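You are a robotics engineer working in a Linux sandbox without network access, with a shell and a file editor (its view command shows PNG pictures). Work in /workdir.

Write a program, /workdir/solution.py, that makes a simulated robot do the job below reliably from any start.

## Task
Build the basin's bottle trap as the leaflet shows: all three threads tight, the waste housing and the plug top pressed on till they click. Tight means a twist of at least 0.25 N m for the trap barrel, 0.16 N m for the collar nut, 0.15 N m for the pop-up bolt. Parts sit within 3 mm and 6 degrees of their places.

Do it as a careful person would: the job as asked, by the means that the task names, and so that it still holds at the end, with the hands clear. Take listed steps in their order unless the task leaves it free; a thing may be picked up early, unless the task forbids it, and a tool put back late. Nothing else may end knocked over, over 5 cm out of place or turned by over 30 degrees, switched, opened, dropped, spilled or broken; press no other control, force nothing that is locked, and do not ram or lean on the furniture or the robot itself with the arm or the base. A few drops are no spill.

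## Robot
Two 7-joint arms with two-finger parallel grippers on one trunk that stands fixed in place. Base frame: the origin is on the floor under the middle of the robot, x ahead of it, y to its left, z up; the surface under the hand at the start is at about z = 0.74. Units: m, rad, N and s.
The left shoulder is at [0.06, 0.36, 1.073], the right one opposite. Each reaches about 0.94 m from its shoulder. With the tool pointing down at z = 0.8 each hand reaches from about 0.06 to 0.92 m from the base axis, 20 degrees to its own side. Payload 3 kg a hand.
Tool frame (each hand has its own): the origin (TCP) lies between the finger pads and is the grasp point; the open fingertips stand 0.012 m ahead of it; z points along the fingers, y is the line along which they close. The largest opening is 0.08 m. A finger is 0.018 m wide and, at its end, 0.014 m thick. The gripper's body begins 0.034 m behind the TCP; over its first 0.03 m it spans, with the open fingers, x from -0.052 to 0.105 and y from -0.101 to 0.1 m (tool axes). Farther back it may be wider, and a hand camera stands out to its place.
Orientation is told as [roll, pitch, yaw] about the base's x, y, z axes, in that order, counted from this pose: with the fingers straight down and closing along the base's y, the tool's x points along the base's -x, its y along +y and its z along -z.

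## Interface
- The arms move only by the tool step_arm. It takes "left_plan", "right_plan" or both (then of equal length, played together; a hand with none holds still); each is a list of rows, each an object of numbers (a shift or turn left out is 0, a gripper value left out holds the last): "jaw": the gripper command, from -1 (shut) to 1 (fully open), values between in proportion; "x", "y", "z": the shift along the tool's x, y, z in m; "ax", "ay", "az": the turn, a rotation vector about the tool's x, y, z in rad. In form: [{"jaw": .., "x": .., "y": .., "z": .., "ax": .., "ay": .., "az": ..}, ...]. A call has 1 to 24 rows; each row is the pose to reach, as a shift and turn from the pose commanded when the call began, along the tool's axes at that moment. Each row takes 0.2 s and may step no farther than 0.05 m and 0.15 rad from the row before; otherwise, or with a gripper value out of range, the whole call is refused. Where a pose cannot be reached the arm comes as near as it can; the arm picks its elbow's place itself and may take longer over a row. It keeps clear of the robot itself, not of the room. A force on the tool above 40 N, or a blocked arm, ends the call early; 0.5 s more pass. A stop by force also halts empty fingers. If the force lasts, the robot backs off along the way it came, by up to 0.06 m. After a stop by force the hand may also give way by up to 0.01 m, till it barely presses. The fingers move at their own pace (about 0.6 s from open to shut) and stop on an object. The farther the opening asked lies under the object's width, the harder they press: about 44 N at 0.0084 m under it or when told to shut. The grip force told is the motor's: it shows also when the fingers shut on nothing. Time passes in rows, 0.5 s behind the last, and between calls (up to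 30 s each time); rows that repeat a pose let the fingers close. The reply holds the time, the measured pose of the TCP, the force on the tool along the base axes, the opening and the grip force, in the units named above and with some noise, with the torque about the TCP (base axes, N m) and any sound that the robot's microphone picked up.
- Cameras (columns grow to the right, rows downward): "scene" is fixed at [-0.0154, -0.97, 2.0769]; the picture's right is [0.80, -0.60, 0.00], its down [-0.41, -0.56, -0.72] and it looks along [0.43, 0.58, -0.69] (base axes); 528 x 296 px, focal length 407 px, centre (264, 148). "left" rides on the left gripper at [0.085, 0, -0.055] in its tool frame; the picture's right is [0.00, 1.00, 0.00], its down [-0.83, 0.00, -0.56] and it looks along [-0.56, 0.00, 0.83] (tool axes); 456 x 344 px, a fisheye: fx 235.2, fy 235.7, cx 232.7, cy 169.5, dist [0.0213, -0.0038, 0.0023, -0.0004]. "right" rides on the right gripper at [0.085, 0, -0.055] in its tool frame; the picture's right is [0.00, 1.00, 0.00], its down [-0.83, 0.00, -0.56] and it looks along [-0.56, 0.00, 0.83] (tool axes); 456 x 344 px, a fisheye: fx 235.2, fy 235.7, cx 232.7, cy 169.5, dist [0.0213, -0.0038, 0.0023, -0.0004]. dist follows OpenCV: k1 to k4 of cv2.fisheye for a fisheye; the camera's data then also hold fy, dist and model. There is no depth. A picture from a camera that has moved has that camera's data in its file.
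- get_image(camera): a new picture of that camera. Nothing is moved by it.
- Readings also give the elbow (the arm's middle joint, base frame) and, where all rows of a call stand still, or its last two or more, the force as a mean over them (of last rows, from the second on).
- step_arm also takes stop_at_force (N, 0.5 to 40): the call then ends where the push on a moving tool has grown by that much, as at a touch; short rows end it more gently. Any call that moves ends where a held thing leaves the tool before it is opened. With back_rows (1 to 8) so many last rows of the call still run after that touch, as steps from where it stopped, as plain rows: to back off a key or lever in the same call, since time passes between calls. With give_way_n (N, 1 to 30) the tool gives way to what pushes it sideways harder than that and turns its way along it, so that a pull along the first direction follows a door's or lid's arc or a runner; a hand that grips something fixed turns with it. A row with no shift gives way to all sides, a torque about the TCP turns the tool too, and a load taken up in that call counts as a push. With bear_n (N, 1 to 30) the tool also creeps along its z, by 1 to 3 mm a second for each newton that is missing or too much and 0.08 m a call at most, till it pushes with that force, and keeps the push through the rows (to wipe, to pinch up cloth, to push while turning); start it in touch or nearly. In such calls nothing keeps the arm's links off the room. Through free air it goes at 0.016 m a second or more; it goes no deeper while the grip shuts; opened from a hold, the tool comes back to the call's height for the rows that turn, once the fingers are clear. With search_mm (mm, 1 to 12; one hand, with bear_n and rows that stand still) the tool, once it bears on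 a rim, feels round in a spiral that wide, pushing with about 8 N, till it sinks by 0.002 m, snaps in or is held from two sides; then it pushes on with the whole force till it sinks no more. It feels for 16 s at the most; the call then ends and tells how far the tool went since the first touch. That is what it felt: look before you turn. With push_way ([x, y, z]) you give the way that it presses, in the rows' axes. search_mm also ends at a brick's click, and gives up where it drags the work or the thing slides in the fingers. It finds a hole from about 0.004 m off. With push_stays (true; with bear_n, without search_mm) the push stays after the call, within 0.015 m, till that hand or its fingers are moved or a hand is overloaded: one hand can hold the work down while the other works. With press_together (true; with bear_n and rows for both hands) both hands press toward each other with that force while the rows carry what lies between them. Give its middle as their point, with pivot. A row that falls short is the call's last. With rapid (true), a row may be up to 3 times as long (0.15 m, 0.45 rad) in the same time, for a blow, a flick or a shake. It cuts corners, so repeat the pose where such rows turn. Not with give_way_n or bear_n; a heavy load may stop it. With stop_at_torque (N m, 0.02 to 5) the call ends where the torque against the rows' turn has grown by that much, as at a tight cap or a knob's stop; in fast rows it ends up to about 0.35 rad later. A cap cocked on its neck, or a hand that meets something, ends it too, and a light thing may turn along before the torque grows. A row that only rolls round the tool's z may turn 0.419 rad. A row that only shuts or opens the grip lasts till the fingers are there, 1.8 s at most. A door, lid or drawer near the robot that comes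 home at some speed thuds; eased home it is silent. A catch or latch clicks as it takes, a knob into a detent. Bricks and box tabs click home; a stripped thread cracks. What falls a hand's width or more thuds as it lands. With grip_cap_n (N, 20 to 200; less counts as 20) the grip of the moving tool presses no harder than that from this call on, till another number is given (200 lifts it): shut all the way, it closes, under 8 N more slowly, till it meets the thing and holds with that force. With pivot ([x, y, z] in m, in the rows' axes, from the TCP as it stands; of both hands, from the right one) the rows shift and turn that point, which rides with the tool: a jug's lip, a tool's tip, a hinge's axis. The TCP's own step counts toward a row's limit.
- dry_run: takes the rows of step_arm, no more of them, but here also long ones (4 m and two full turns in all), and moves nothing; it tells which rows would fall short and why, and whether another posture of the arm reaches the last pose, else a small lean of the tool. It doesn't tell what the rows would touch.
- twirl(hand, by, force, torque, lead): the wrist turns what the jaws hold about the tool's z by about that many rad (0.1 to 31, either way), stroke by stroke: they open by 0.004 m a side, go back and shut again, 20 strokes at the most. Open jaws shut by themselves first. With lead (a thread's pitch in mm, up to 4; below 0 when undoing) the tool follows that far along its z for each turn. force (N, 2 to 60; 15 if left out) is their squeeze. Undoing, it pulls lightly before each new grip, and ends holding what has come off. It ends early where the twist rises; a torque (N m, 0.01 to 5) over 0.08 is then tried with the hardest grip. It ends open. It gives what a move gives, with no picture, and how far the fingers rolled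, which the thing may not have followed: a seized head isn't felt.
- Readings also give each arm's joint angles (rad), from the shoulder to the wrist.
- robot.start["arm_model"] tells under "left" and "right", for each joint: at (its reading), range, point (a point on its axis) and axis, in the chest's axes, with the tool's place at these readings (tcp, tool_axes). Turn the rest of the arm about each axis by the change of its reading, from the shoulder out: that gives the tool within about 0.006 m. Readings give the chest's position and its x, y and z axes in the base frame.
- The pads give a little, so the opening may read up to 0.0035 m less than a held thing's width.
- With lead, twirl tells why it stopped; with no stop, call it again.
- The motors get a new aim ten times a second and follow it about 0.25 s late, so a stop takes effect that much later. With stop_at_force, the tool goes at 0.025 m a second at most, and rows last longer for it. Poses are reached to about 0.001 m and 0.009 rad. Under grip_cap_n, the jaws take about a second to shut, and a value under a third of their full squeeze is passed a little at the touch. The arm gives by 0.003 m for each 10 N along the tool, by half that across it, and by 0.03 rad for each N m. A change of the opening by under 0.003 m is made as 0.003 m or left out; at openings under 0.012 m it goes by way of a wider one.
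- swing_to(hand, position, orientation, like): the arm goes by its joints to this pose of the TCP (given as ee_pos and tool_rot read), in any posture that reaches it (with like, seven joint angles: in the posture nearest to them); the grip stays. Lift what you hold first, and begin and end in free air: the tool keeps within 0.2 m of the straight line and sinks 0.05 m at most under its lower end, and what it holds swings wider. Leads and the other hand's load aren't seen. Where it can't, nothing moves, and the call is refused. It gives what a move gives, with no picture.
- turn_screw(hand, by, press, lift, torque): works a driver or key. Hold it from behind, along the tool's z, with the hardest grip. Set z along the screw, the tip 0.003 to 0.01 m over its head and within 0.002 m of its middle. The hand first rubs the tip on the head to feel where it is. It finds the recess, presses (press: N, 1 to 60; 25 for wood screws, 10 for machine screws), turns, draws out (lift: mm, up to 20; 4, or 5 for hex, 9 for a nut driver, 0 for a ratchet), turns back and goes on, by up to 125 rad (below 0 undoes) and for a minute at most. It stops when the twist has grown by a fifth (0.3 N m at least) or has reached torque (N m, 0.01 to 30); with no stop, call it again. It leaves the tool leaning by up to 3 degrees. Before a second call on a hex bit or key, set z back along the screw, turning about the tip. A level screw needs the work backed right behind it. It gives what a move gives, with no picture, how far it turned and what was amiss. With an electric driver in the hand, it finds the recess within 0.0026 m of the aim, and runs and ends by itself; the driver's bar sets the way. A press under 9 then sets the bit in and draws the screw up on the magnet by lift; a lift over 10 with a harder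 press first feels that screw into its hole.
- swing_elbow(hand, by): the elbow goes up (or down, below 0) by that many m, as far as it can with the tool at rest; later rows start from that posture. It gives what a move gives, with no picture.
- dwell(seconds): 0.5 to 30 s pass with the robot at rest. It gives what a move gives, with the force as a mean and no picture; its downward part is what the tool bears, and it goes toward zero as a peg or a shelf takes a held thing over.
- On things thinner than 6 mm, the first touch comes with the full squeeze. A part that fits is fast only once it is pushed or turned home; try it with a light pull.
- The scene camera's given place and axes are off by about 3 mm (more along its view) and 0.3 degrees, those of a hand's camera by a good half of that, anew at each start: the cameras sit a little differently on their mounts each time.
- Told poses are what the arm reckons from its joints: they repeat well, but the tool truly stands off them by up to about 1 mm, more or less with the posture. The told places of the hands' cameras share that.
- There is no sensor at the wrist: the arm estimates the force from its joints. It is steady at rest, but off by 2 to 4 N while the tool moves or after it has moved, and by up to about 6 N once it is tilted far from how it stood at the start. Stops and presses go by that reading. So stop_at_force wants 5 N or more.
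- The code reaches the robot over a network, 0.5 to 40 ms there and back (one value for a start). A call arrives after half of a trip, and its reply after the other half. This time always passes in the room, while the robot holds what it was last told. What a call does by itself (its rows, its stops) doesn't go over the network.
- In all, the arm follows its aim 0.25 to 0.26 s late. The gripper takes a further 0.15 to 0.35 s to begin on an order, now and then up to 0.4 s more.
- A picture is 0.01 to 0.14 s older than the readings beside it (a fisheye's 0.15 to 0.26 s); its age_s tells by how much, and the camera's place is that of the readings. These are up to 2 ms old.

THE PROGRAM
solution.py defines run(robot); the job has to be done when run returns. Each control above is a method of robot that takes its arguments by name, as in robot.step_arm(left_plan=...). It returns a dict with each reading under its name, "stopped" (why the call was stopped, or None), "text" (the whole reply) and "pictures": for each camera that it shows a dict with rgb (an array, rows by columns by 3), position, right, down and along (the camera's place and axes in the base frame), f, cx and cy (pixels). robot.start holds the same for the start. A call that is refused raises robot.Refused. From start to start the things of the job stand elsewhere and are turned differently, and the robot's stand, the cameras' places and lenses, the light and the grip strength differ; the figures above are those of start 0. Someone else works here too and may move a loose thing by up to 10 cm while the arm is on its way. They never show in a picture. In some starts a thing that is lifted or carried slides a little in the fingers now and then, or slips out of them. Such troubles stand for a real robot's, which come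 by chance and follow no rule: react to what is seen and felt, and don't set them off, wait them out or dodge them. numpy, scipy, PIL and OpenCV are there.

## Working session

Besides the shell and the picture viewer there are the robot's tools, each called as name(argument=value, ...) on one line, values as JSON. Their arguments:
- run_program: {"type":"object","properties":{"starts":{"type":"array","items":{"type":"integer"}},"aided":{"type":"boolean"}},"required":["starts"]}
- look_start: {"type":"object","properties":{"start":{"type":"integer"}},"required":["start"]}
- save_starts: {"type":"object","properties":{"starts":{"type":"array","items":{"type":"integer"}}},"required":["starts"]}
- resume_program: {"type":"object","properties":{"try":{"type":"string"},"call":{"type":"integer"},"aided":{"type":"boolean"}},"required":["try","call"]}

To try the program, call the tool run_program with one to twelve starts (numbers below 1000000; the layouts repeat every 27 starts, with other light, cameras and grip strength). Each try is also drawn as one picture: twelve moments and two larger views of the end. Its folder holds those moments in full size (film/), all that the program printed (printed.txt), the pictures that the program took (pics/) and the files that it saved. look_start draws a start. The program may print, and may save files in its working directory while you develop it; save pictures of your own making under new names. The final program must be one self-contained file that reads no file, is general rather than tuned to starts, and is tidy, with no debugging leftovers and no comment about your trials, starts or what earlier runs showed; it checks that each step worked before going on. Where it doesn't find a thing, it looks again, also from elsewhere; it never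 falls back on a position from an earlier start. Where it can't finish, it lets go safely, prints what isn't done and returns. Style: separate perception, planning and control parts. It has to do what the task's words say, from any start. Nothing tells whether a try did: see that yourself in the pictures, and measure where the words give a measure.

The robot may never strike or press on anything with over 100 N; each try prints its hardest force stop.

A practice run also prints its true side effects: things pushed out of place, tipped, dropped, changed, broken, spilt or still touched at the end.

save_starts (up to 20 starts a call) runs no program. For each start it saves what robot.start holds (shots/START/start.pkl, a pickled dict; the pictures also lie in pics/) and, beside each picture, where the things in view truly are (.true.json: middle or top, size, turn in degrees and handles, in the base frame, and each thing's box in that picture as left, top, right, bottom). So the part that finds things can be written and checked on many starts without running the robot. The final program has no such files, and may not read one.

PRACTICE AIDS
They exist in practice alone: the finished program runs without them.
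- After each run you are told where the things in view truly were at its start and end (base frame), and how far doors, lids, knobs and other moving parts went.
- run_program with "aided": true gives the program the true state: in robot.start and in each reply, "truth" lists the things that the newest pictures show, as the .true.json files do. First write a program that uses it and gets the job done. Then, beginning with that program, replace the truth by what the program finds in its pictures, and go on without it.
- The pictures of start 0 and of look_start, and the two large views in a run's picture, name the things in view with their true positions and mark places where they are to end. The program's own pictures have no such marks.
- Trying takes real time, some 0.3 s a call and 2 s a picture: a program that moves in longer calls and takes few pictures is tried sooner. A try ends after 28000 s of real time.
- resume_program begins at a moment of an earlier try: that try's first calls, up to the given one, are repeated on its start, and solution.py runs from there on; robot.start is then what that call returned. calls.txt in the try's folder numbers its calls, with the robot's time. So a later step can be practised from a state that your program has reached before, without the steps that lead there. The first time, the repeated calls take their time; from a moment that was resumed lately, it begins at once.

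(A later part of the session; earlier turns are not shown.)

```bash
cd /workdir && cat src/30_perception.py
```

```text
# ======================================================================
# Perception
# ======================================================================

SURE, DOUBTFUL = 0.56, 0.36
TINTED = ("green", "blue", "red", "brass")
STILL = np.zeros((1, 3))
# How far a fit may shift and turn a thing: a loose one, one that stands flat, and one on the trap.
FREE = (0.004, 0.004, 0.004, 0.15, 0.15, 0.15)
FLAT = (0.004, 0.004, 0.0003, 0.002, 0.002, 0.15)
ON_TRAP = (0.002, 0.002, 0.002, 0.015, 0.015, 0.1)


class View:
    """A hand camera's picture with the camera's model and the hand's pose."""

    BINS = 12

    def __init__(self, picture, hand, tool, opening, mounts):
        self.hand, self.tool, self.opening, self.mounts = hand, tool, opening, mounts
        u, _, v = np.linalg.svd(np.array([picture["right"], picture["down"], picture["along"]], float).T)
        self.told = Pose(picture["position"], u @ v)
        self.focal = np.array([picture["f"], picture.get("fy", picture["f"])])
        self.centre = np.array([picture["cx"], picture["cy"]])
        self.distortion = np.r_[picture["dist"][::-1], 1.0]
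        image = cv2.GaussianBlur(np.asarray(picture["rgb"], np.float32), (0, 0), 0.6)
        self.size = image.shape[:2]
        self.open_to = self._sight_range()
        sample = image[self.open_to > 1][::5] + 10
        image /= np.median(sample / sample.mean(axis=1, keepdims=True), axis=0)
        red, green, blue = np.moveaxis(image, 2, 0)
        self.light = (red + green + blue) / 3
        self.warm, self.leafy = (red - blue) / (3 * self.light + 30), (green - (red + blue) / 2) / (3 * self.light + 30)
        self._kept = {}

    @property
    def camera(self):
        return self.told @ self.mounts[self.hand]

    def in_hand(self):
        """The same view in the tool's frame."""
        view = copy.copy(self)
        view.told, view.tool = self.tool.inverse() @ self.told, Pose()
        return view

    def project(self, points):
        p = self.camera.local(points)
        aside = np.sqrt(p[..., 0] ** 2 + p[..., 1] ** 2) + 1e-12
        angle = np.minimum(np.arctan2(aside, p[..., 2]), 1.6)
        scale = angle * np.polyval(self.distortion, angle * angle) / aside
        return p[..., :2] * scale[..., None] * self.focal + self.centre

    def slopes(self, points):
        """How the pixels move with the points: one 3 by 2 matrix a point."""
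        return (self.project(points[:, None] + 1e-5 * np.eye(3)) - self.project(points)[:, None]) / 1e-5

    def _sight_range(self):
        """For each pixel, how far the view is free of the hand itself."""
        free = np.full(self.size, 9.0, np.float32)
        half = self.opening / 2
        blocks = [[(-0.01, 0.019, y, y + 0.021, -0.06, -0.035)] for y in np.arange(-0.105, 0.1, 0.021)]
        for side in (-1, 1):
            pad = (-0.009, 0.009, side * half, side * (half + 0.013), -0.007, 0.012)
            knuckle = (-0.008, 0.008, side * (half + 0.005), side * (half + 0.016), -0.012, -0.005)
            root = (-0.008, 0.008, side * (half + 0.016), side * (half + 0.03), -0.04, -0.028)
            blocks += [[pad], [knuckle, root]]
        for boxes in blocks:
            corners = self.tool(np.array([(x, y, z) for b in boxes for x in b[:2] for y in b[2:4] for z in b[4:]]))
            hull = cv2.convexHull(np.rint(self.project(corners)).astype(np.int32))
            cv2.fillConvexPoly(free, hull, float(np.linalg.norm(corners - self.camera.t, axis=1).min()))
        v, u = np.indices(self.size)
        free[np.hypot((u - self.centre[0]) / self.focal[0], (v - self.centre[1]) / self.focal[1]) > 1.1] = 0
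        free[[0, -1]], free[:, [0, -1]] = 0, 0
        return cv2.erode(free, np.ones((5, 5), np.uint8))

    def spots(self, points):
        """The flat index of each point's pixel, and whether the camera sees that far there."""
        pixels = (self.project(points) + 0.5).astype(np.int32)
        index = pixels[..., 1].clip(0, self.size[0] - 1) * self.size[1] + pixels[..., 0].clip(0, self.size[1] - 1)
        ray = points - self.camera.t
        return index, self.open_to.take(index) ** 2 > np.einsum("...i,...i", ray, ray)

    def shows(self, points):
        return self.spots(points)[1]

    def _keep(self, key, make):
        if key not in self._kept:
            self._kept[key] = make()
        return self._kept[key]

    def features(self, tinted):
        """The picture's channels, weighted for a thing that stands out by its hue or by its brightness."""
        weights = (0.25, 150, 150) if tinted else (1, 60, 60)
        return self._keep(("features", tinted),
                          lambda: np.dstack([self.light, self.warm, self.leafy]) * np.float32(weights))

    def edge_maps(self, tinted):
        """How much each pixel's neighbourhood looks like an edge, for each direction of the edge's normal."""
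        def make():
            gx, gy = (cv2.Sobel(self.features(tinted), cv2.CV_32F, *order) / 8 for order in ((1, 0), (0, 1)))
            xx, xy, yy = (gx * gx).sum(axis=2), (gx * gy).sum(axis=2), (gy * gy).sum(axis=2)
            strength, angle = np.sqrt(xx + yy), 0.5 * np.arctan2(2 * xy, xx - yy)
            v, u = np.indices(self.size, np.float32)
            sure = np.clip((strength - 1.5) / (8 if tinted else 5), 0, 1)
            for side in (-1, 1):
                sure *= strength >= cv2.remap(strength, u + side * np.cos(angle), v + side * np.sin(angle),
                                              cv2.INTER_LINEAR)
            layers = [sure * np.maximum(np.cos(2 * angle - 2 * np.pi * k / self.BINS), 0) ** 3
                      for k in range(self.BINS)]
            maps = np.array([cv2.GaussianBlur(cv2.dilate(layer, np.ones((3, 3))), (0, 0), 0.8) for layer in layers])
            return (maps - 0.7 * np.roll(maps, self.BINS // 2, axis=0)).astype(np.float16)
        return self._keep(("edges", tinted), make)

    def colour_map(self, colour):
        """Which pixels may belong to a thing of this colour."""
        def make():
            warm, leafy = self.warm, self.leafy
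            neutral = (np.abs(warm) < 0.09) & (np.abs(leafy) < 0.035)
            return {"green": leafy > 0.06, "blue": warm < -0.12, "red": (leafy < -0.05) & (warm > 0.06),
                    "brass": (warm > 0.13) & (leafy > 0.005), "wood": (warm > 0.08) & (np.abs(leafy) < 0.035),
                    "white": neutral & (self.light > 115), "black": self.light < 70, "neutral": neutral}[colour]
        return self._keep(colour, make)

    def find_edges(self, pixels, normals, reach, tinted):
        """The offset of the likeliest edge along each normal and how clear it is."""
        offsets = np.arange(-reach - 1, reach + 1.01, 0.5)
        along = normals[:, ::-1] * (1, -1)
        profile = 0
        for aside in (-1, 0, 1):
            at = (pixels + aside * along)[:, None] + offsets[:, None] * normals[:, None]
            profile += cv2.remap(self.features(tinted), at.astype(np.float32), None, cv2.INTER_CUBIC) / 3
        slope = np.linalg.norm(profile[:, 2:] - profile[:, :-2], axis=2)
        low, mid, high = slope[:, :-2], slope[:, 1:-1], slope[:, 2:]
        offsets = offsets[2:-2]
        merit = ((mid >= low) & (mid > high)) * np.sqrt(mid) * np.exp(-0.7 * (offsets / reach) ** 2)
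        n, best = np.arange(len(pixels)), merit.argmax(axis=1)
        low, mid, high = low[n, best], mid[n, best], high[n, best]
        fine = 0.25 * (high - low) / np.maximum(2 * mid - low - high, 1e-3)
        return offsets[best] + np.clip(fine, -0.5, 0.5), (merit[n, best] > 0) * np.clip((mid - 1.5) / 8, 0, 1)


class Contour:
    """The edges of a thing that a view should show."""

    def __init__(self, view, name, pose, others=(), spacing=3.0, clipped=True):
        shape, eye = SHAPES[name], view.camera.t
        distance = np.linalg.norm(pose(shape.middle) - eye)
        stride = max(1, int(round(spacing * distance / view.focal[0] / Lathe.STEP)))
        points, tangents, weights, places = shape.edges(pose.local(eye), stride)
        points, tangents = pose(points), tangents @ pose.R.T
        seen = view.shows(points) if clipped else np.ones(len(points), bool)
        for other, place in others:
            if other != name:
                seen &= ~SHAPES[other].hides(place.local(points), place.local(eye))
        self.points, self.places, self.tinted = points[seen], places[seen], shape.colour in TINTED
        self.pixels, self.slopes = view.project(self.points), view.slopes(self.points)
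        along = np.einsum("ni,nij->nj", tangents[seen], self.slopes)
        self.weights = weights[seen] * np.minimum(np.linalg.norm(along, axis=1) * distance / view.focal[0], 1)
        self.normals = unit(along[:, ::-1] * (1, -1))
        angles = np.arctan2(self.normals[:, 1], self.normals[:, 0])
        self.layers = np.rint(angles / np.pi * View.BINS).astype(int) % View.BINS * view.open_to.size


def fit(things, views, spreads, others=(), reaches=(4, 3, 2, 1.5, 1.5), calibrate=False):
    """Moves the things' poses, and with calibrate the cameras' mounts, till their edges meet the pictures'.

    spreads holds, for each thing, how far its shift and turn may lie off the first guess, by base axes.
    Returns the new poses and, for each thing, the share of its edges that were found.
    """
    names, poses, mounts = list(things), dict(things), views[0].mounts
    size, first_mount = 6 * (len(names) + len(HANDS)), 6 * len(names)
    mount_spread = [0.002, 0.002, 0.003, 0.003, 0.003, 0.003] if calibrate else [1e-9] * 6
    stiffness = np.r_[np.concatenate([spreads[n] for n in names]), np.tile(mount_spread, len(HANDS))] ** -2.0
    drift = np.zeros(size)
    if calibrate:
        drift[first_mount:] = np.concatenate([np.r_[mounts[h].t, turn_of(mounts[h].R)] for h in HANDS])
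    for reach in reaches:
        blocks = []
        for k, name in enumerate(names):
            middle = poses[name](SHAPES[name].middle)
            for view in views:
                contour = Contour(view, name, poses[name], [*poses.items(), *others])
                if len(contour.points) < 6:
                    continue
                offset, clear = view.find_edges(contour.pixels, contour.normals, reach, name == "bolt")
                push = np.einsum("nij,nj->ni", contour.slopes, contour.normals)
                row, camera, m = np.zeros((len(push), size)), view.camera, first_mount + 6 * HANDS.index(view.hand)
                row[:, 6 * k:6 * k + 6] = np.c_[push, np.cross(contour.points - middle, push)]
                row[:, m:m + 6] = -np.c_[push @ camera.R, np.cross(contour.points - camera.t, push) @ camera.R]
                blocks.append((row, offset, contour.weights * clear, contour.weights, np.full(len(push), k)))
        if not blocks:
            return poses, dict.fromkeys(names, 0.0)
        rows, offsets, weights, wanted, owners = (np.concatenate(column) for column in zip(*blocks))
        step = np.zeros(size)
        for width in (reach, reach / 2, reach / 3, reach / 3):
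            trust = weights / (1 + ((offsets - rows @ step) / width) ** 2) ** 2
            step = np.linalg.solve((rows.T * trust) @ rows + np.diag(stiffness),
                                   rows.T @ (trust * offsets) - stiffness * drift)
        drift += step
        for name, change in zip(names, step.reshape(-1, 6)):
            poses[name] = poses[name].turned(change[3:], poses[name](SHAPES[name].middle)).shifted(change[:3])
        if calibrate:
            for hand, change in zip(HANDS, step[first_mount:].reshape(-1, 6)):
                mounts[hand] = mounts[hand] @ Pose(change[:3], turn(change[3:]))
    met = np.minimum(2 * weights, wanted) * np.exp(-0.5 * ((offsets - rows @ step) / 0.7) ** 2)
    return poses, {n: met[owners == k].sum() / (wanted[owners == k].sum() + 3) for k, n in enumerate(names)}


def colour_share(name, pose, views, shifts=STILL):
    """For each shift of the pose, the share of the thing's skin in view that has its colour."""
    shape, matching, in_view = SHAPES[name], 0, 1
    for view in views:
        eye = pose.local(view.camera.t)
        points = shape.skin[(unit(eye - shape.skin) * shape.normals).sum(axis=1) > 0.4]
        points = points[np.linspace(0, len(points) - 1, 24).astype(int)]
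        index, seen = view.spots(pose(points[~shape.hides(points, eye)]) + shifts[:, None])
        matching += (seen & view.colour_map(shape.colour).take(index)).sum(axis=1)
        in_view += seen.sum(axis=1)
    return matching / in_view


def edge_score(name, pose, views, shifts=STILL, turns=STILL, others=(), spacing=3.0):
    """How well the pictures' edges bear out the pose, for each small turn (rows) and each shift (columns)."""
    middle, turns = pose(SHAPES[name].middle), Rotation.from_rotvec(turns).as_matrix()
    found, sought, whole = 0, 0, 1e-9
    for view in views:
        contour = Contour(view, name, pose, others, spacing, clipped=False)
        turned = np.einsum("kij,nj->kni", turns, contour.points - middle) + middle
        index, seen = view.spots(turned[:, None] + shifts[:, None])
        found += (seen * view.edge_maps(contour.tinted).take(index + contour.layers)) @ contour.weights
        sought, whole = sought + seen @ contour.weights, max(whole, contour.weights.sum())
    return found / (sought + 0.15 * whole)


def colour_factor(share):
    return np.clip(share / 0.4 - 0.4, 0, 1)


def lattice(steps, counts):
    """Vectors that are sums of whole multiples of the steps, up to the counts either way."""
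    multiples = np.stack(np.meshgrid(*[np.arange(-n, n + 1) for n in counts]), axis=-1)
    return multiples.reshape(-1, len(counts)) @ np.array(steps)


def sharpen(name, pose, views, others, shift, twist):
    """Tries poses round a guess, twice and finer the second time; shift and twist are the first steps."""
    for scale, spacing in ((1.0, 7.0), (0.4, 5.0)):
        turns = lattice(pose.R.T * twist * scale, (2, 2, 0) if SHAPES[name].round else (2, 1, 1))
        shifts = lattice(np.eye(3) * shift * scale, (3, 3, 2) if scale == 1 else (2, 2, 2))
        score = edge_score(name, pose, views, shifts, turns, others, spacing)
        score *= 1 - 0.01 * np.linalg.norm(turns, axis=1)[:, None] / twist
        k, m = np.unravel_index(score.argmax(), score.shape)
        pose = pose.turned(turns[k], pose(SHAPES[name].middle)).shifted(shifts[m])
    return pose


def settle(name, guess, views, others, spread=FREE, known=False):
    """Fits one thing from a guess. Returns how well the pictures bear the result out, and the pose.

    The colour counts less for a thing that is known to be there, since the hand may shade it.
    """
    poses, met = fit({name: guess}, views, {name: spread}, others, (3, 2.5, 2, 1.5, 1.5))
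    pose = poses[name]
    edges = max(edge_score(name, pose, views, others=others)[0, 0], 0)
    colour = max(colour_factor(colour_share(name, pose, views)[0]), 0.7 * known)
    if SHAPES[name].round:
        pose = Pose(pose.t, axes_from(pose.axis, guess.R[:, 0]))
    return float(np.sqrt(met[name] * edges * colour)), pose


def refit(name, guess, views, world):
    """Fits a loose part near where it was last seen; one that seems to stand flat is set on its floor."""
    others = world.others(name)
    best = max((settle(name, start, views, others, known=True)
                for start in (guess, sharpen(name, guess, views, others, 0.002, 0.06))), key=lambda found: found[0])
    pose = best[1]
    foot = Pose(pose.t, axes_from(Z, pose.R[:, 0])) if pose.tilt < 0.15 else None
    if foot:
        foot = foot.at_height(world.floor(foot.t[None])[0]).shifted((pose(SHAPES[name].middle) - pose.t) * (1, 1, 0))
        flat = settle(name, foot, views, others, FLAT, known=True)
        if flat[0] > 0.92 * best[0]:
            return flat[0], Pose(flat[1].t, axes_from(Z, pose.R[:, 0]))
    return best


def fit_held(name, guess, views):
    """A held part's pose in the tool frame: near the guess, unless the pictures clearly show that it has slid."""
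    views, across = [view.in_hand() for view in views], 0.001 if name in RINGS else 0.0004
    best = settle(name, guess, views, (), (0.0012, across, 0.001, 10 * across, 0.03, 0.008), known=True)
    for shift, twist in ((0.0015, 0.06), (0.004, 0.2)):
        start = sharpen(name, guess, views, (), shift, twist)
        slid = settle(name, start, views, (), (0.004, 0.002, 0.004, 0.05, 0.2, 0.05), known=True)
        if slid[0] > 1.25 * best[0]:
            best = slid
        if best[0] > SURE:
            break
    return best


def fit_on_trap(name, views, world):
    """Fits a part that should sit on the trap's axis, at any height that it may have there and turned any way."""
    step, others = STEPS[name], world.others(name)
    shifts = lattice([0.001 * X, 0.001 * Y, Z], (2, 2, 0))
    shifts = np.concatenate([shifts + z * Z for z in np.arange(0, step.entry - step.seat + 0.003, 0.0015)])
    seat = world.place_for(name, step.seat)
    guesses = [seat] if SHAPES[name].round else spun(seat, np.arange(0, 2 * np.pi, 0.07))
    scores = np.array([edge_score(name, guess, views, shifts, others=others)[0] for guess in guesses])
    k, m = np.unravel_index(scores.argmax(), scores.shape)
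    starts = [guesses[k], guesses[k].shifted(shifts[m])]
    best = max((settle(name, start, views, others, ON_TRAP, known=True) for start in starts), key=lambda found: found[0])
    if best[0] < SURE:
        for start in (starts[1], starts[1].at_height(BOARD_Z + step.entry)):
            askew = settle(name, sharpen(name, start, views, others, 0.003, 0.16), views, others, known=True)
            if askew[0] > 1.25 * best[0]:
                best = askew
    return best


def thread_ripple(pose, view):
    """How strongly the picture ripples with the pitch of the bolt's thread at the bolt's foot."""
    heights = np.arange(0.002, 0.0105, 0.0001)
    bearings = azimuth(pose.local(view.camera.t)) + np.linspace(-0.9, 0.9, 13)
    points = pose(np.array([[0.004 * heading(b) + z * Z for z in heights] for b in bearings]))
    seen = view.shows(points) & ~SHAPES["bolt"].hides(pose.local(points).reshape(-1, 3),
                                                      pose.local(view.camera.t)).reshape(points.shape[:2])
    if seen.mean() < 0.5:
        return np.nan
    light = np.log(cv2.remap(view.light, view.project(points).astype(np.float32), None, cv2.INTER_CUBIC) + 20)
    light -= cv2.blur(light, (int(round(THREADS["bolt"].pitch / 0.0001)) | 1, 1))
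    weights = seen * np.hanning(len(heights))
    waves = np.exp(2j * np.pi * np.outer(heights, np.linspace(0.92, 1.08, 5)) / THREADS["bolt"].pitch)
    lines = (light * weights) @ waves / weights.sum()
    return 100 * max(np.abs(np.exp(1j * lag * bearings) @ lines).max() for lag in np.arange(-3, 3.1, 0.5))


def end_for_end(name, pose):
    return pose.turned(np.pi * pose.R[:, 0], pose(SHAPES[name].middle))


def best_views(views, point, count):
    """The nearest of the views that have the point in their picture."""
    near = [v for v in views if between(unit(point - v.camera.t), v.camera.axis) < 1.0]
    return sorted(near, key=lambda v: np.linalg.norm(point - v.camera.t) + 0.1 * (not v.shows(point)))[:count]


def resting_poses(name, tilt):
    """The thing's poses on a floor at height 0 with its middle over the origin, for a tilt in degrees."""
    shape, level = SHAPES[name], tilt in (0, 180)
    rolls = (0,) if shape.round or level else (np.pi / 2 - 0.19, 0.19 - np.pi / 2)
    for yaw in np.linspace(0, 2 * np.pi, 1 if shape.round and level else 24, endpoint=False):
        for roll in rolls:
            R = turn(yaw * Z) @ turn(np.radians(tilt) * Y) @ turn(roll * Z)
            middle = R @ shape.middle
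            yield Pose([-middle[0], -middle[1], -(shape.skin @ R[2]).min()], R)


def is_possible(name, pose, world):
    """Whether a thing could rest so: on the floor, and not within another."""
    skin = pose(SHAPES[name].skin)
    above, near = skin[:, 2] - world.floor(skin, -0.004), skin[:, 2] - world.floor(skin, 0.004)
    if above.min() < -0.006 or near.min() > 0.012:
        return False
    return all((SHAPES[other].distance(place.local(skin)) < -0.001).mean() < 0.03
               for other, place in world.others(name))


def patches(name, rest, views, world, low, high):
    """Splits the bounds into patches: a centre, its views and the shifts from it at which the colour fits.

    Patches with much of the thing's colour on the board come first.
    """
    counts = np.ceil((high - low) / 0.11).astype(int)
    size, found = (high - low) / counts, []
    step = 0.003 if SHAPES[name].round and abs(rest.axis[2]) > 0.99 else 0.005
    grid = lattice([step * X, step * Y], (size / 2 / step + 1).astype(int))
    for index in np.ndindex(*counts):
        centre = np.r_[low + (np.array(index) + 0.5) * size, BOARD_Z]
        near = best_views(views, centre, 3)
        if near:
            shifts = grid + (world.floor(centre + grid) - BOARD_Z)[:, None] * Z
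            share = colour_share(name, rest.shifted(centre), near, shifts)
            for other, _ in world.others(name):
                share *= np.linalg.norm((centre + shifts - world.middle(other))[:, :2], axis=1) > 0.022
            if share.max() > 0.22:
                hope = (share ** 4 * np.where(shifts[:, 2] < -0.004, 0.02, 1)).sum()
                found.append((hope, centre, near, shifts[share > 0.22]))
    return [patch[1:] for patch in sorted(found, key=lambda patch: -patch[0])]


def guesses_in(name, rests, patch):
    """The likeliest poses in a patch, with their scores."""
    centre, near, shifts = patch
    found = []
    for rest in rests:
        pose = rest.shifted(centre)
        score = edge_score(name, pose, near, shifts, spacing=5.0)[0] * colour_factor(colour_share(name, pose, near, shifts))
        for _ in range(2):
            best = score.argmax()
            found.append((score[best], pose.shifted(shifts[best])))
            score = score * (np.linalg.norm(shifts - shifts[best], axis=1) > 0.015)
    return sorted(found, key=lambda guess: -guess[0])[:4]


def search(name, views, world, low, high, tilts=None, enough=SURE):
    """Looks for a thing that rests with its middle within the bounds. Returns the best score and pose."""
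    best, others = (0.0, None), world.others(name)
    for tilt in tilts or RESTS[name]:
        rests = list(resting_poses(name, tilt))
        todo, guesses = patches(name, rests[0], views, world, low, high), []
        while todo:
            count = len(todo) if len(rests) == 1 else 1 if best[0] == 0 and len(todo) > 12 else 3
            guesses += [guess for patch in todo[:count] for guess in guesses_in(name, rests, patch)]
            todo, guesses = todo[count:], sorted(guesses, key=lambda guess: -guess[0])
            for _ in range(6 if len(rests) == 1 or not todo else 2):
                if not guesses or guesses[0][0] < max(0.07, 0.25 * best[0]):
                    break
                guess = guesses.pop(0)[1]
                near = best_views(views, guess(SHAPES[name].middle), 4)
                score, pose = settle(name, sharpen(name, guess, near[:3], others, 0.003, 0.16), near, others)
                if score > best[0] and is_possible(name, pose, world):
                    best = (score, pose)
            if best[0] > enough:
                return best
    return best


def find_board(views, low, high):
    """The board's pose, from the holder in its middle and its outline; None if it isn't seen."""
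    score, holder = search("holder", views, World(), low, high, (0,))
    if score < 0.3:
        return None
    guesses = [Pose([*holder.t[:2], BOARD_Z], turn(yaw * Z)) for yaw in np.arange(-0.6, 0.6, 0.008)]
    board = max(guesses, key=lambda guess: edge_score("board", guess, views)[0, 0])
    board = fit({"board": board}, views, {"board": [0.002, 0.002, 1e-6, 1e-6, 1e-6, 0.02]})[0]["board"]
    return Pose([*holder.t[:2], BOARD_Z], board.R)


def calibrate(views, world):
    """Corrects the cameras' mounts, and the world's things with them, from views of them from many sides."""
    spreads = {name: FLAT if name in ("holder", "base") else FREE for name in world.things}
    things = {name: pose for name, pose in world.things.items() if name not in ("peg", "socket")}
    things = fit(things, views, spreads, reaches=(6, 5, 4, 3, 2, 1.5), calibrate=True)[0]
    world.things.update(things)
    world.set_board(Pose(things["holder"].t, world.board.R).at_height(BOARD_Z))
```

```bash
cd /workdir && cat src/40_planning.py
```

```text
# ======================================================================
# Planning
# ======================================================================

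DOWN = np.diag([-1.0, 1.0, -1.0])
PAD_CENTRE, PAD_HALF = 0.003, 0.009
HOVER, SIDE_HOVER, OVER_TRAP = 0.05, 0.075, 0.022
CAMERA = Pose([0.085, 0, -0.055], axes_from([-0.56, 0, 0.83], Y))
BODY_BOXES = [(-0.019, 0.019, -0.101, 0.101, -0.06, -0.034), (-0.03, 0.03, -0.101, 0.101, -0.1, -0.06),
              (-0.052, -0.028, -0.016, 0.016, -0.075, -0.04), (0.03, 0.08, -0.01, 0.01, -0.095, -0.068),
              (0.078, 0.105, -0.013, 0.013, -0.08, -0.048)]
FINGER_BOXES = [(-0.009, 0.009, 0.0, 0.014, -0.007, 0.012), (-0.009, 0.009, 0.001, 0.02, -0.02, -0.007),
                (-0.009, 0.009, 0.003, 0.028, -0.034, -0.02)]

# How a hand holds a part: the tool's pose in the part's frame, the width held and the opening on the way in.
Grasp = namedtuple("Grasp", "tool width opening cost")
Carry = namedtuple("Carry", "cost hand grasp targets")
# A clockwise sweep of a hand round an upright part; first is the tool's pose at its start, from the part's foot.
Sweep = namedtuple("Sweep", "cost hand first angle")
# How one hand holds the trap, lifted so far, while the other twists a part on it.
Counter = namedtuple("Counter", "cost hand grasp lift sweep")


def box_skin(boxes, spacing):
    points = []
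    for box in boxes:
        ticks = [np.linspace(a, b, int(np.ceil((b - a) / spacing)) + 1) for a, b in np.reshape(box, (3, 2))]
        grid = np.stack(np.meshgrid(*ticks, indexing="ij"), axis=-1)
        outer = np.ones(grid.shape[:3], bool)
        outer[1:-1, 1:-1, 1:-1] = False
        points.append(grid[outer])
    return np.concatenate(points)


BODY_SKIN, FINGER_SKIN = box_skin(BODY_BOXES, 0.011), box_skin(FINGER_BOXES, 0.005)


def hand_probes(opening, load=None):
    """Balls that cover a hand, its wrist and its load: their centres in the tool frame and their radii."""
    finger = FINGER_SKIN + opening / 2 * Y
    wrist = np.outer(np.arange(-0.125, -0.25, -0.025), Z)
    groups = [(finger, 0.001), (finger * (1, -1, 1), 0.001), (BODY_SKIN, 0.004), (wrist, 0.05)]
    groups += [] if load is None else [(load, 0.0)]
    return np.concatenate([g for g, _ in groups]), np.concatenate([np.full(len(g), radius) for g, radius in groups])


def hand_distance(points, tool, opening):
    """The distance of points from a hand."""
    p = tool.local(points)
    p[..., 1] = np.abs(p[..., 1])
    fingers = np.array(FINGER_BOXES) + opening / 2 * np.array([0, 0, 1, 1, 0, 0])
    nearest = np.hypot(np.maximum(np.hypot(p[..., 0], p[..., 1]) - 0.05, 0), np.maximum(p[..., 2] + 0.1, 0))
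    for box in np.r_[BODY_BOXES, fingers]:
        nearest = np.minimum(nearest, np.linalg.norm(p - np.clip(p, box[::2], box[1::2]), axis=-1))
    return nearest


def pointing(spin, pitch=0.0):
    """Tool axes with the fingers down and the camera toward the spin's heading, then pitched toward the camera."""
    return turn((spin + np.pi) * Z) @ DOWN @ turn(pitch * Y)


def lean_and_spin(R):
    """Tool axes as the lean of the fingers from straight down, a rotation vector, and the spin before it."""
    lean = unit(np.cross(-Z, R[:, 2])) * between(-Z, R[:, 2])
    return lean, azimuth(turn(-lean) @ R[:, 0])


def blend(a, b, share, laps=0):
    """A tool pose on the way from a to b; the spin takes the short way and so many whole laps more."""
    (lean_a, spin_a), (lean_b, spin_b) = lean_and_spin(a.R), lean_and_spin(b.R)
    spin = spin_a + share * (wrap(spin_b - spin_a) + 2 * np.pi * laps)
    return Pose(a.t + share * (b.t - a.t), turn(lean_a + share * (lean_b - lean_a)) @ pointing(spin))


def leg_between(a, b, laps=0):
    """Tool poses close together from just after a up to b; none if the two are the same."""
    angle = sum(blend(a, b, s, laps).gap(blend(a, b, s + 0.125, laps))[1] for s in np.arange(0, 1, 0.125))
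    count = int(np.ceil(max(a.gap(b)[0] / 0.015, angle / 0.12) - 0.02))
    return [blend(a, b, (i + 1) / count, laps) for i in range(count)]


class Kinematics:
    """An arm's joints, from the model that the robot tells."""

    def __init__(self, model, chest):
        self.home = np.array(model["at"])
        self.low, self.high = np.array(model["range"]).T
        self.points, self.axes = chest(np.array(model["point"])), unit(np.array(model["axis"]) @ chest.R.T)
        self.tool = chest @ Pose(model["tcp"], Rotation.from_matrix(np.array(model["tool_axes"]).T).as_matrix())
        self.shoulder = self.points[0]

    def chain(self, joints):
        """For rows of joint angles: the tool's place and axes, and each joint's place and axis."""
        R, t = np.tile(np.eye(3), (len(joints), 1, 1)), np.zeros((len(joints), 3))
        places, axes = [], []
        for point, axis, angle in zip(self.points, self.axes, (joints - self.home).T):
            places.append(R @ point + t), axes.append(R @ axis)
            R = R @ Rotation.from_rotvec(np.outer(angle, axis)).as_matrix()
            t = places[-1] - R @ point
        return R @ self.tool.t + t, R @ self.tool.R, np.stack(places, axis=1), np.stack(axes, axis=1)

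    def solve(self, tools):
        """For tool poses: the strain on the arm (infinite if out of reach), its joints' places and its angles."""
        goal_t, goal_R = np.array([p.t for p in tools]), np.array([p.R for p in tools])
        joints = np.tile(self.home, (len(tools), 1))
        spins = np.array([lean_and_spin(R)[1] for R in goal_R]) - lean_and_spin(self.tool.R)[1]
        joints[:, 6] += wrap(spins) * np.sign(self.axes[6, 2])
        low, high = np.r_[self.low[:3], 0.55, self.low[4:6], -99], np.r_[self.high[:6], 99]
        for _ in range(36):
            t, R, places, axes = self.chain(joints)
            error = np.c_[goal_t - t, 0.3 * Rotation.from_matrix(goal_R @ R.transpose(0, 2, 1)).as_rotvec()]
            J = np.concatenate([np.cross(axes, t[:, None] - places), 0.3 * axes], axis=2)
            step = (J @ np.linalg.solve(J.transpose(0, 2, 1) @ J + 2e-4 * np.eye(6), error[..., None]))[..., 0]
            joints = np.clip(joints + step / np.maximum(np.abs(step).max(axis=1, keepdims=True) / 0.25, 1), low, high)
        middle = (self.low[6] + self.high[6]) / 2
        joints[:, 6] = middle + wrap(joints[:, 6] - middle)
        room = np.minimum(joints - self.low, self.high - joints)
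        room[:, 3] = np.minimum(room[:, 3], joints[:, 3] - 0.6)
        strain = (np.maximum(1 - room / 0.5, 0) ** 2).sum(axis=1) * 4 + 0.3 * joints[:, 2] ** 2
        strain[(np.linalg.norm(error, axis=1) > 0.001) | (room.min(axis=1) < 0.1)] = np.inf
        return strain, places, joints


def grasp_at(centre, spin, pitch, width, gap, short=0.0, cost=0.0):
    """A grasp with the pads' middle at the centre, or so much short of it."""
    tool = Pose(centre, pointing(spin, pitch)).backed(PAD_CENTRE + short)
    return Grasp(tool, width, min(width + 2 * gap, 0.08), cost)


def top_grasp(name, spin, pitch, gap=0.006, short=0.0):
    """A grasp at the height at which a part can be held as it is put into the trap."""
    width, lowest = HOLDS[name]
    centre = (lowest + PAD_HALF * (abs(np.cos(pitch)) + abs(np.sin(pitch))) - short * np.cos(pitch)) * Z
    cost = 1.2 * abs(pitch) + 150 * short + (0.006 - gap) * 200 + (pitch < -0.6)
    return grasp_at(centre, spin, pitch, width, gap, short, cost)


def upright_grasps(name, pitches, shorts=(0.0,)):
    """Grasps from all round a part, with the hand pitched by each of these degrees. Rings are taken by their wall."""
    if name not in RINGS:
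        return [top_grasp(name, *choice) for choice in product(SPINS, np.radians(pitches), (0.006, 0.0032), shorts)]
    grasps, offset = [], SHAPES[name].radius - HOLDS[name][0] / 2
    for spin, pitch, side in product(SPINS, np.radians(pitches), (-1, 1)):
        grasp = top_grasp(name, spin, pitch, 0.0052)
        grasps.append(grasp._replace(tool=grasp.tool.shifted(side * offset * grasp.tool.R[:, 1]), cost=5 * abs(pitch)))
    return grasps


def placing_grasps(name):
    """The grasps with which a part may be put on upright."""
    if name in RINGS:
        return upright_grasps(name, (0, -5, 5, -10, 10, -15, 15, -21, 21))
    grasps = upright_grasps(name, (0, -8, 8, -16, 16, -26, 26, 38))
    if name not in ("flange", "plug"):
        grasps += upright_grasps(name, (52, 65, 78, 90), (0, 0.0035, 0.0065))
    return grasps


def shifting_grasps(name, pose):
    """Other grasps for a part that rests in this pose; they only serve to take it to where there is room."""
    shape, grasps = SHAPES[name], []
    if pose.tilt < 0.7:
        grasps = upright_grasps(name, (-22, 22, -32, 32, -42, 42, -52, 52))
        higher = {"housing": 0.01, "tube": 0.01, "nut": 0.004}.get(name)
        return grasps + [g._replace(tool=g.tool.shifted(higher * Z), cost=g.cost + 0.5) for g in grasps if higher]
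    if name == "barrel":
        for spin, pitch in product((np.pi / 2, -np.pi / 2), np.radians([90, 75, 105, -90, -75, -105])):
            grasps.append(grasp_at(0.005 * Z, spin, pitch, 0.058, 0.005, cost=3.0))
        for spin, pitch in product(SPINS, np.radians([90, 70, -90, -70])):
            grasp = grasp_at(0.052 * Z, spin, pitch, 0.033, 0.005, cost=2.5)
            grasps.append(grasp._replace(tool=shape.lathes[1].frame @ grasp.tool))
        return grasps + upright_grasps(name, (65, 90, -65, -90), (0, 0.0035))
    if name == "bolt":
        across = Pose(shape.middle, axes_from(-X, Z) @ turn(np.pi * X))
        for spin, pitch in product((np.pi / 2, -np.pi / 2), np.radians([0, -15, 15, -30, 30, -45, 45])):
            lowest = -0.009 + PAD_HALF * (abs(np.cos(pitch)) + abs(np.sin(pitch)))
            grasp = grasp_at(lowest * Z, spin, pitch, shape.height, 0.005, cost=2.0)
            grasps.append(grasp._replace(tool=across @ grasp.tool))
    places = [(shape.height * share, 2 * shape.radius, 0.0) for share in (0.35, 0.5, 0.65)]
    if name == "bolt":
        places += [(0.013, 0.022, 1.5), (0.047, 0.022, 1.5), (0.0, 0.008, 3.0), (0.06, 0.008, 3.0)]
    spins = np.radians([roll + side for roll in (0, 12, -12, 24, -24) for side in (0, 180)])
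    pitches = np.radians([side * pitch for pitch in (90, 77, 103, 64, 116, 51, 129) for side in (-1, 1)])
    for (height, width, cost), spin, pitch, short in product(places, spins, pitches, (0, 0.004, 0.0075)):
        grasps.append(grasp_at(height * Z, spin, pitch, width, 0.0045 - short / 5, short, cost + 200 * short))
    return grasps


def counter_grasps(name):
    """Grasps from the side, with the camera up, by which the other hand holds a part against a twist."""
    if name == "barrel":
        return [grasp_at(OUTLET_HEIGHT * Z + 0.055 * X, np.pi, pitch, 0.032, 0.008) for pitch in np.radians([80, 86])]
    height, pitch = (0.022, 83) if name == "base" else (0.026, 93)
    return [grasp_at(height * Z, 0.0, np.radians(pitch), 0.056, 0.009, 0.003)]


def longest_run(flags):
    """The indices of the longest run of true flags round a circle."""
    n, best = len(flags), []
    for first in range(n):
        length = next((k for k in range(n) if not flags[(first + k) % n]), n)
        if length > len(best):
            best = [(first + k) % n for k in range(length)]
    return best


class Planner:
    """Chooses hand poses that an arm reaches and that keep clear of the things in the world."""

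    def __init__(self, start):
        chest = Pose(start["chest position"], np.array(start["chest axes"], float).T)
        self.arms = {hand: Kinematics(start["arm_model"][hand], chest) for hand in HANDS}

    @staticmethod
    def room(world, points, radii, near=(), other_hand=None):
        """For rows of balls: their least distance from the floor and the things named near, and from all else."""
        tight = (points[..., 2] - radii - world.floor(points, 0.001)).min(axis=1)
        wide = np.full(len(points), 0.05)
        low, high = points.min(axis=(0, 1)), points.max(axis=(0, 1))
        for name, pose in world.things.items():
            shape, middle = SHAPES[name], world.middle(name)
            if np.linalg.norm(middle - np.clip(middle, low, high)) < shape.bound + 0.09:
                ray = points - middle
                rows, cols = np.nonzero(np.einsum("...i,...i", ray, ray) < (shape.bound + 0.025 + radii) ** 2)
                distance = shape.distance(pose.local(points[rows, cols])) - radii[cols]
                np.minimum.at(tight if name in near else wide, rows, distance + 0.0008 * (name in near))
        if other_hand:
            wide = np.minimum(wide, (hand_distance(points, *other_hand) - radii).min(axis=1) - 0.002)
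        return tight, wide

    @staticmethod
    def easel_depth(world, points, radii):
        """How far rows of balls reach into the space behind the board in which the leaflet's easel may stand."""
        if world.board is None:
            return np.zeros(len(points))
        x, y, z = np.moveaxis(world.board.local(points), 2, 0)
        depth = np.minimum.reduce([x - 0.14 - 0.3 * z, y + 0.35, 0.14 - y, 0.275 - z]) + radii
        return np.maximum(depth.max(axis=1), 0)

    def hand_room(self, world, tools, opening, near=(), other_hand=None, load=None):
        """The room round a hand at each pose, as in room, and its depth in the easel's space."""
        centres, radii = hand_probes(opening, load)
        results = []
        for first in range(0, len(tools), 100):
            points = np.array([tool(centres) for tool in tools[first:first + 100]])
            results.append((*self.room(world, points, radii, near, other_hand), self.easel_depth(world, points, radii)))
        return [np.concatenate(column) for column in zip(*results)]

    def arm_costs(self, world, hand, tools):
        """The strain on an arm at each tool pose; infinite where it doesn't reach or its forearm has no room."""
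        strain, places, _ = self.arms[hand].solve(tools)
        shares = np.linspace(0, 0.5, 6)[:, None]
        forearm = places[:, 4, None] * (1 - shares) + places[:, 3, None] * shares
        points = np.concatenate([forearm, (places[:, 4, None] + places[:, 6, None]) / 2], axis=1)
        radii = np.full(points.shape[1], 0.068)
        room = np.minimum(*self.room(world, points, radii))
        return np.where(room < 0, np.inf, strain + 100 * self.easel_depth(world, points, radii))

    def costs(self, world, hand, ways, opening, near=(), other_hand=None):
        """The cost of each way, a list of tool poses of which the first and the last have to be in reach."""
        cost, alive = np.zeros(len(ways)), np.arange(len(ways))
        shoulder = self.arms[hand].shoulder
        cost[[np.linalg.norm(way[0].backed(0.207).t - shoulder) > 0.815 for way in ways]] = np.inf
        for k in range(len(ways[0]) if ways else 0):
            alive = np.flatnonzero(np.isfinite(cost))
            if len(alive):
                tight, wide, easel = self.hand_room(world, [ways[i][k] for i in alive], opening, near, other_hand)
                here = 3 * np.maximum(1 - wide / 0.014, 0) ** 2 + 80 * easel
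< truncated lines 272-299 >
...hifted((rise + 0.04) * Z)] for tool in tools]
        return self.costs(world.changed(**{name: None}), hand, ways, release_opening(grasp), world.built)

    def carry(self, world, name, grasps, targets, barred=()):
        """The cheapest way for one hand to take a part to one of the targets; None if there is none."""
        best = None
        for hand in HANDS if targets else ():
            picks, kinds = self.pick_costs(world, hand, name, grasps), {}
            for i in np.argsort(picks):
                tool = world.things[name] @ grasps[i].tool
                if not np.isfinite(picks[i]) or len(kinds) >= 10 or (best and picks[i] > best.cost):
                    break
                grasp = grasps[i]
                kind = (round(grasp.tool.R[2, 0], 2), round(grasp.tool.R[2, 1], 2), round(grasp.tool.t[2], 3),
                        np.sign(np.round(grasp.tool.t @ grasp.tool.R[:, 1], 3)))
                if kind in kinds or any(h == hand and tool.gap(t)[0] < 0.02 and tool.gap(t)[1] < 0.3 for h, t in barred):
                    continue
                kinds[kind] = puts = self.put_costs(world, hand, name, grasp, targets)
                if np.isfinite(puts.min()) and (best is None or picks[i] + puts.min() < best.cost):
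                    best = Carry(picks[i] + puts.min(), hand, grasp, targets)
        return best

    def free_spots(self, world, name, count=4):
        """Places on the board with room round them, in easy reach and away from the trap; the best first."""
        local = lattice([0.015 * X, 0.015 * Y], (6, 21))
        spots = world.board(local)
        room = np.minimum.reduce([
            *(np.linalg.norm((spots[:, None] - pose(SHAPES[thing].skin[::9]))[..., :2], axis=2).min(axis=1)
              for thing, pose in world.others(name)),
            *(np.linalg.norm(np.maximum(np.abs(local[:, :2] - at) - RAILS_HALF, 0), axis=1) + 0.01 for at in RAILS),
            np.linalg.norm(local[:, :2] - DISC, axis=1) - 0.005, (BOARD_HALF - np.abs(local[:, :2])).min(axis=1) + 0.02])
        reach = np.min([np.linalg.norm((spots - arm.shoulder)[:, :2], axis=1) for arm in self.arms.values()], axis=0)
        merit = (np.minimum(room, SHAPES[name].bound + 0.03) - 0.5 * np.maximum(reach - 0.72, 0)
                 - np.maximum(0.14 - np.linalg.norm(local, axis=1), 0) - 0.03 * np.linalg.norm(local, axis=1))
        merit -= np.maximum(0.06 - np.linalg.norm((spots - world.middle(name))[:, :2], axis=1), 0)
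        merit[room < SHAPES[name].radius + 0.012] = -np.inf
        chosen = []
        while len(chosen) < count and np.isfinite(merit.max()):
            chosen.append(spots[merit.argmax()])
            merit[np.linalg.norm(spots - chosen[-1], axis=1) < 0.07] = -np.inf
        return chosen

    def resting_targets(self, world, name, R):
        """Poses with the attitude R, spun about the vertical, in which a part rests on a free spot of the board."""
        shape, rest = SHAPES[name], world.changed(**{name: None})
        middle = R @ shape.middle
        foot = Pose([-middle[0], -middle[1], -(shape.skin @ R[2]).min()], R)
        targets = [foot.turned(spin * Z, 0 * Z).shifted(spot) for spot in self.free_spots(world, name) for spin in SPINS]
        if not targets:
            return []
        points = np.array([target(shape.skin[::3]) for target in targets])
        tight, wide = self.room(rest, points, np.zeros(points.shape[1]))
        on_board = (np.abs(world.board.local(points)[..., :2]) < BOARD_HALF).all(axis=(1, 2))
        return [target for target, ok in zip(targets, (tight > -0.001) & (wide > 0.012) & on_board) if ok]

    def to_trap(self, world, name, barred=()):
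        """The best way to take a part from where it rests straight onto the trap."""
        grasps = placing_grasps(name)
        height = stop_height(name, grasps[0].tool.inverse()) + 0.004 * (name in RINGS)
        return self.carry(world, name, grasps, spun(world.place_for(name, height)), barred)

    def to_free_spot(self, world, name, barred=()):
        """The best way to take a part to where there is room: standing if it can, else as it rests now."""
        pose = world.things[name]
        carry = None
        if 0 in RESTS[name]:
            carry = self.carry(world, name, placing_grasps(name), self.resting_targets(world, name, np.eye(3)), barred)
        return carry or self.carry(world, name, shifting_grasps(name, pose),
                                   self.resting_targets(world, name, nearest_rest(name, pose)), barred)

    def will_be_blocked(self, world, name):
        """Whether the trap, grown up to this part's step, will stand in the way of taking it."""
        later = world.before(name)
        if "barrel" in later.built:
            toward = azimuth(world.middle(name) - world.board.t)
            later.things["barrel"] = Pose(later.things["barrel"].t, turn(toward * Z))
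        carry = self.to_trap(later, name)
        return carry is None or carry.cost > carry.grasp.cost + 3.0

    def sweep(self, world, hand, name, other_hand=None, heights=(0.0,)):
        """The widest sweep of a hand round an upright part that it holds from above; None if there is none."""
        foot, best = Pose(world.things[name].t), None
        spins = -np.linspace(0, 2 * np.pi, 48, endpoint=False)
        for pitch in np.radians([0, 4, -4, 8, -8, 13, -13]):
            grasps = [top_grasp(name, spin, pitch) for spin in spins]
            ways = [[(foot @ grasp.tool).shifted(height * Z) for height in heights] for grasp in grasps]
            costs = self.costs(world.changed(**{name: None}), hand, ways, grasps[0].opening, world.built, other_hand)
            run = longest_run(costs < 3.0)
            trim = max(len(run) - 34, 0)
            run = run[trim // 2:len(run) - (trim + 1) // 2]
            angle = (len(run) - 1) * 2 * np.pi / len(spins)
            if angle > (best.angle if best else 0) + 0.5:
                best = Sweep(np.median(costs[run]) + 10 * abs(pitch) + 2 / angle, hand, grasps[run[0]].tool, angle)
            if angle > (0.9 if other_hand else 2.5):
                break
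        return best

    def side_grasps(self, world, name):
        """The ways in which a hand can hold the trap from the side against a twist on this part; the best first."""
        held, found = THREADS[name].counter, []
        for hand, lift in product(HANDS, (0.05, 0.065, 0.085, 0.11) if held == "base" else (0.0,)):
            raised = world.with_trap(lambda pose: pose.shifted(lift * Z))
            part = upright(raised.things[held])
            grasps = counter_grasps(held)
            if held != "barrel":
                grasps = [grasp._replace(tool=spin @ grasp.tool) for grasp in grasps for spin in spun(Pose())]
            ways = [[(part @ grasp.tool).backed(back) for back in (0, 0.025, 0.05, SIDE_HOVER)] for grasp in grasps]
            inward = np.array([azimuth(way[0].axis) for way in ways]) * -np.sign(self.arms[hand].shoulder[1])
            costs = self.costs(raised, hand, ways, grasps[0].opening, world.built) + 25 * lift
            costs += np.where(np.abs(inward - 1.15) < 0.75, 2 * (inward - 1.2) ** 2, np.inf)
            found += [Counter(cost, hand, grasp, lift, None) for cost, grasp in zip(costs, grasps) if np.isfinite(cost)]
        return sorted(found, key=lambda counter: counter.cost)

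    def counter(self, world, name):
        """The best way to hold the trap with one hand and twist this part with the other; None if there is none."""
        best, tried = None, dict.fromkeys(HANDS, 0)
        for counter in self.side_grasps(world, name):
            tried[counter.hand] += 1
            if tried[counter.hand] <= 4 and (best is None or counter.cost < best.cost - 2.0):
                raised = world.with_trap(lambda pose: pose.shifted(counter.lift * Z))
                side = upright(raised.things[THREADS[name].counter]) @ counter.grasp.tool
                sweep = self.sweep(raised, other(counter.hand), name, (side, counter.grasp.opening))
                if sweep and (best is None or counter.cost + sweep.cost < best.cost):
                    best = counter._replace(cost=counter.cost + sweep.cost, sweep=sweep)
        return best

    def outlet_turn(self, world, name):
        """How far, clockwise, the trap had best be turned for a hand to hold it; None if no turn will do."""
        angles = np.arange(0, 2 * np.pi, np.pi / 12 if name == "nut" else np.pi / 4)
        worlds = [world.with_trap(lambda pose: pose.turned(-angle * Z, pose.t)) for angle in angles]
        rough = np.array([min((side.cost for side in self.side_grasps(turned, name)), default=np.inf)
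                          for turned in worlds])
        rough += 0.3 * np.minimum(np.maximum(np.roll(rough, 1), np.roll(rough, -1)), 5) + 1.5 * (angles > 0)
        best = (np.inf, None)
        for k in np.argsort(rough)[:5]:
            counter = self.counter(worlds[k], name) if np.isfinite(rough[k]) else None
            if counter and rough[k] + counter.sweep.cost < best[0]:
                best = (rough[k] + counter.sweep.cost, angles[k])
        return best[1]

    def press_poses(self, world, name, tried=()):
        """Poses for pressing on a part's top with the fingertips: (cost, hand, tool) for each."""
        top, options = world.things[name](SHAPES[name].height * Z), []
        for hand, pitch in product(HANDS, np.radians([0, -7, 7, -14, 14])):
            tip = np.array([-PAD_HALF * np.sign(pitch), 0, 0.012])
            tools = [Pose(top - pointing(spin, pitch) @ tip, pointing(spin, pitch)) for spin in SPINS]
            ways = [[tool.shifted(0.003 * Z), tool.shifted(HOVER * Z)] for tool in tools]
            costs = self.costs(world.changed(**{name: None}), hand, ways, PRESS_OPENINGS[name], world.built)
            options += [(cost + 8 * abs(pitch) + 2 * sum(abs(tool.R[:, 1] @ t.R[:, 1]) for t in tried), hand, tool)
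                        for cost, tool in zip(costs, tools) if np.isfinite(cost)]
        return options

    def viewpoints(self, world, point, distance, pitches=(0, -18, 18, 34), bearings=(0.0,)):
        """Tool poses from which a hand's camera has a free view of a point: (cost, hand, tool) for each."""
        tools = []
        for spin, pitch, bearing in product(SPINS, np.radians(pitches), bearings):
            R = pointing(spin, pitch)
            sight = R @ turn(bearing * Y) @ CAMERA.axis
            eye = point - distance * sight
            if not any(SHAPES[name].hides(pose.local((point - 0.04 * sight)[None]), pose.local(eye))[0]
                       for name, pose in world.things.items() if name in world.built):
                tools.append(Pose(eye - R @ CAMERA.t, R))
        found = []
        for hand in HANDS:
            costs = self.costs(world, hand, [[tool.shifted(-0.005 * Z)] for tool in tools], 0.08)
            found += [(cost + between(tool.axis, -Z), hand, tool) for cost, tool in zip(costs, tools) if np.isfinite(cost)]
        return found

    def routes(self, world, hand, start, goal, opening, load=None, near=(), other_hand=None):
        """Yields ways from one tool pose to another that keep clear of the world, the more direct ones first.

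        Away from its ends, a way keeps the hand and its load higher than any loose part stands.
        """
        arm = self.arms[hand]
        ends = np.minimum(*self.hand_room(world, [start, goal], opening, near, other_hand, load)[:2])
        joints = arm.solve([start, goal])[2]
        roll = (joints[1, 6] - joints[0, 6]) * np.sign(arm.axes[6, 2])
        swing = azimuth(goal.t - arm.shoulder) - azimuth(start.t - arm.shoulder)
        short = wrap(lean_and_spin(goal.R)[1] - lean_and_spin(start.R)[1])
        laps = sorted((0, -1, 1), key=lambda n: abs(short + 2 * np.pi * n - roll - swing))[:2]
        higher = max(start.t[2], goal.t[2])
        levels = [None, *np.arange(higher, max(higher, 1.02) + 0.09, 0.02)]
        tops = max([BOARD_Z + 0.025, *(world.top(name) for name in world.loose())]) + 0.008
        centres, radii = hand_probes(opening, load)
        for lap, pull, level in product(laps, (0.0, 0.07, 0.16), levels):
            corners = [start, goal] if level is None else [start, start.at_height(level), goal.at_height(level), goal]
            if pull:
                if level is None:
                    continue
                corners[2:2] = [p.shifted(pull * unit((arm.shoulder - p.t) * (1, 1, 0))) for p in corners[1:3]]
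            legs = [leg_between(a, b, lap * (k == len(corners) // 2 - 1)) for k, (a, b) in enumerate(pairwise(corners))]
            path = [pose for leg in legs for pose in leg]
            if not path:
                yield [[goal]]
                return
            away = np.array([[p.gap(end)[0] + 0.05 * p.gap(end)[1] for end in (start, goal)] for p in path])
            aside = np.array([min(np.linalg.norm((p.t - end.t)[:2]) for end in (start, goal)) for p in path])
            if any((p(centres)[:, 2] - radii).min() < tops for p, far in zip(path, aside > 0.04) if far):
                continue
            tight, wide, easel = self.hand_room(world, path, opening, near, other_hand, load)
            needed = np.minimum((ends - 0.002 + 0.15 * away).min(axis=1), 0.016)
            if (np.minimum(tight, wide) >= needed).all() and (easel <= max(easel[0], easel[-1]) + 0.004).all():
                places = arm.solve(path[::3])[1][:, 4:]
                if np.minimum(*self.room(world, places, np.full(3, 0.06))).min() > 0:
                    yield [leg for leg in legs if leg]


def other(hand):
    return HANDS[1 - HANDS.index(hand)]


def upright(pose):
    return Pose(pose.t, axes_from(Z, pose.R[:, 0]))


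def release_opening(grasp):
    return 0.0125 if grasp.width < 0.01 else min(grasp.width + 0.009, grasp.opening)


def stop_height(name, held):
    """The height over the board at which a part's foot stops as it is lowered; held is its pose in the hand.

    A ring goes only till the finger inside it meets the rim of the part that takes it.
    """
    step = STEPS[name]
    if name not in RINGS:
        return step.rest
    corners = np.array([(x, 0, 0.012) for x in (-PAD_HALF, PAD_HALF)])
    return step.entry - held.local(corners)[:, 2].min()


def nearest_rest(name, pose):
    """The axes nearest to the pose's with which a part stands or lies on a level floor."""
    up = pose.R[2]
    ups = [rest.R[2] for tilt in set(RESTS[name]) & {0, 90, 180} for rest in resting_poses(name, tilt)]
    if SHAPES[name].round:
        ups = [np.hypot(u[0], u[1]) * heading(azimuth(up)) + u[2] * Z for u in ups]
    best = max(ups, key=lambda u: u @ up)
    return pose.R @ turn(unit(np.cross(best, up)) * between(best, up))


def squared(name, pose):
    """The same pose with a round part's x axis turned to point up, so that the fingers can close level."""
    if SHAPES[name].round and 0.03 < pose.tilt < np.pi - 0.03:
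        return Pose(pose.t, axes_from(pose.axis, Z))
    return pose
```

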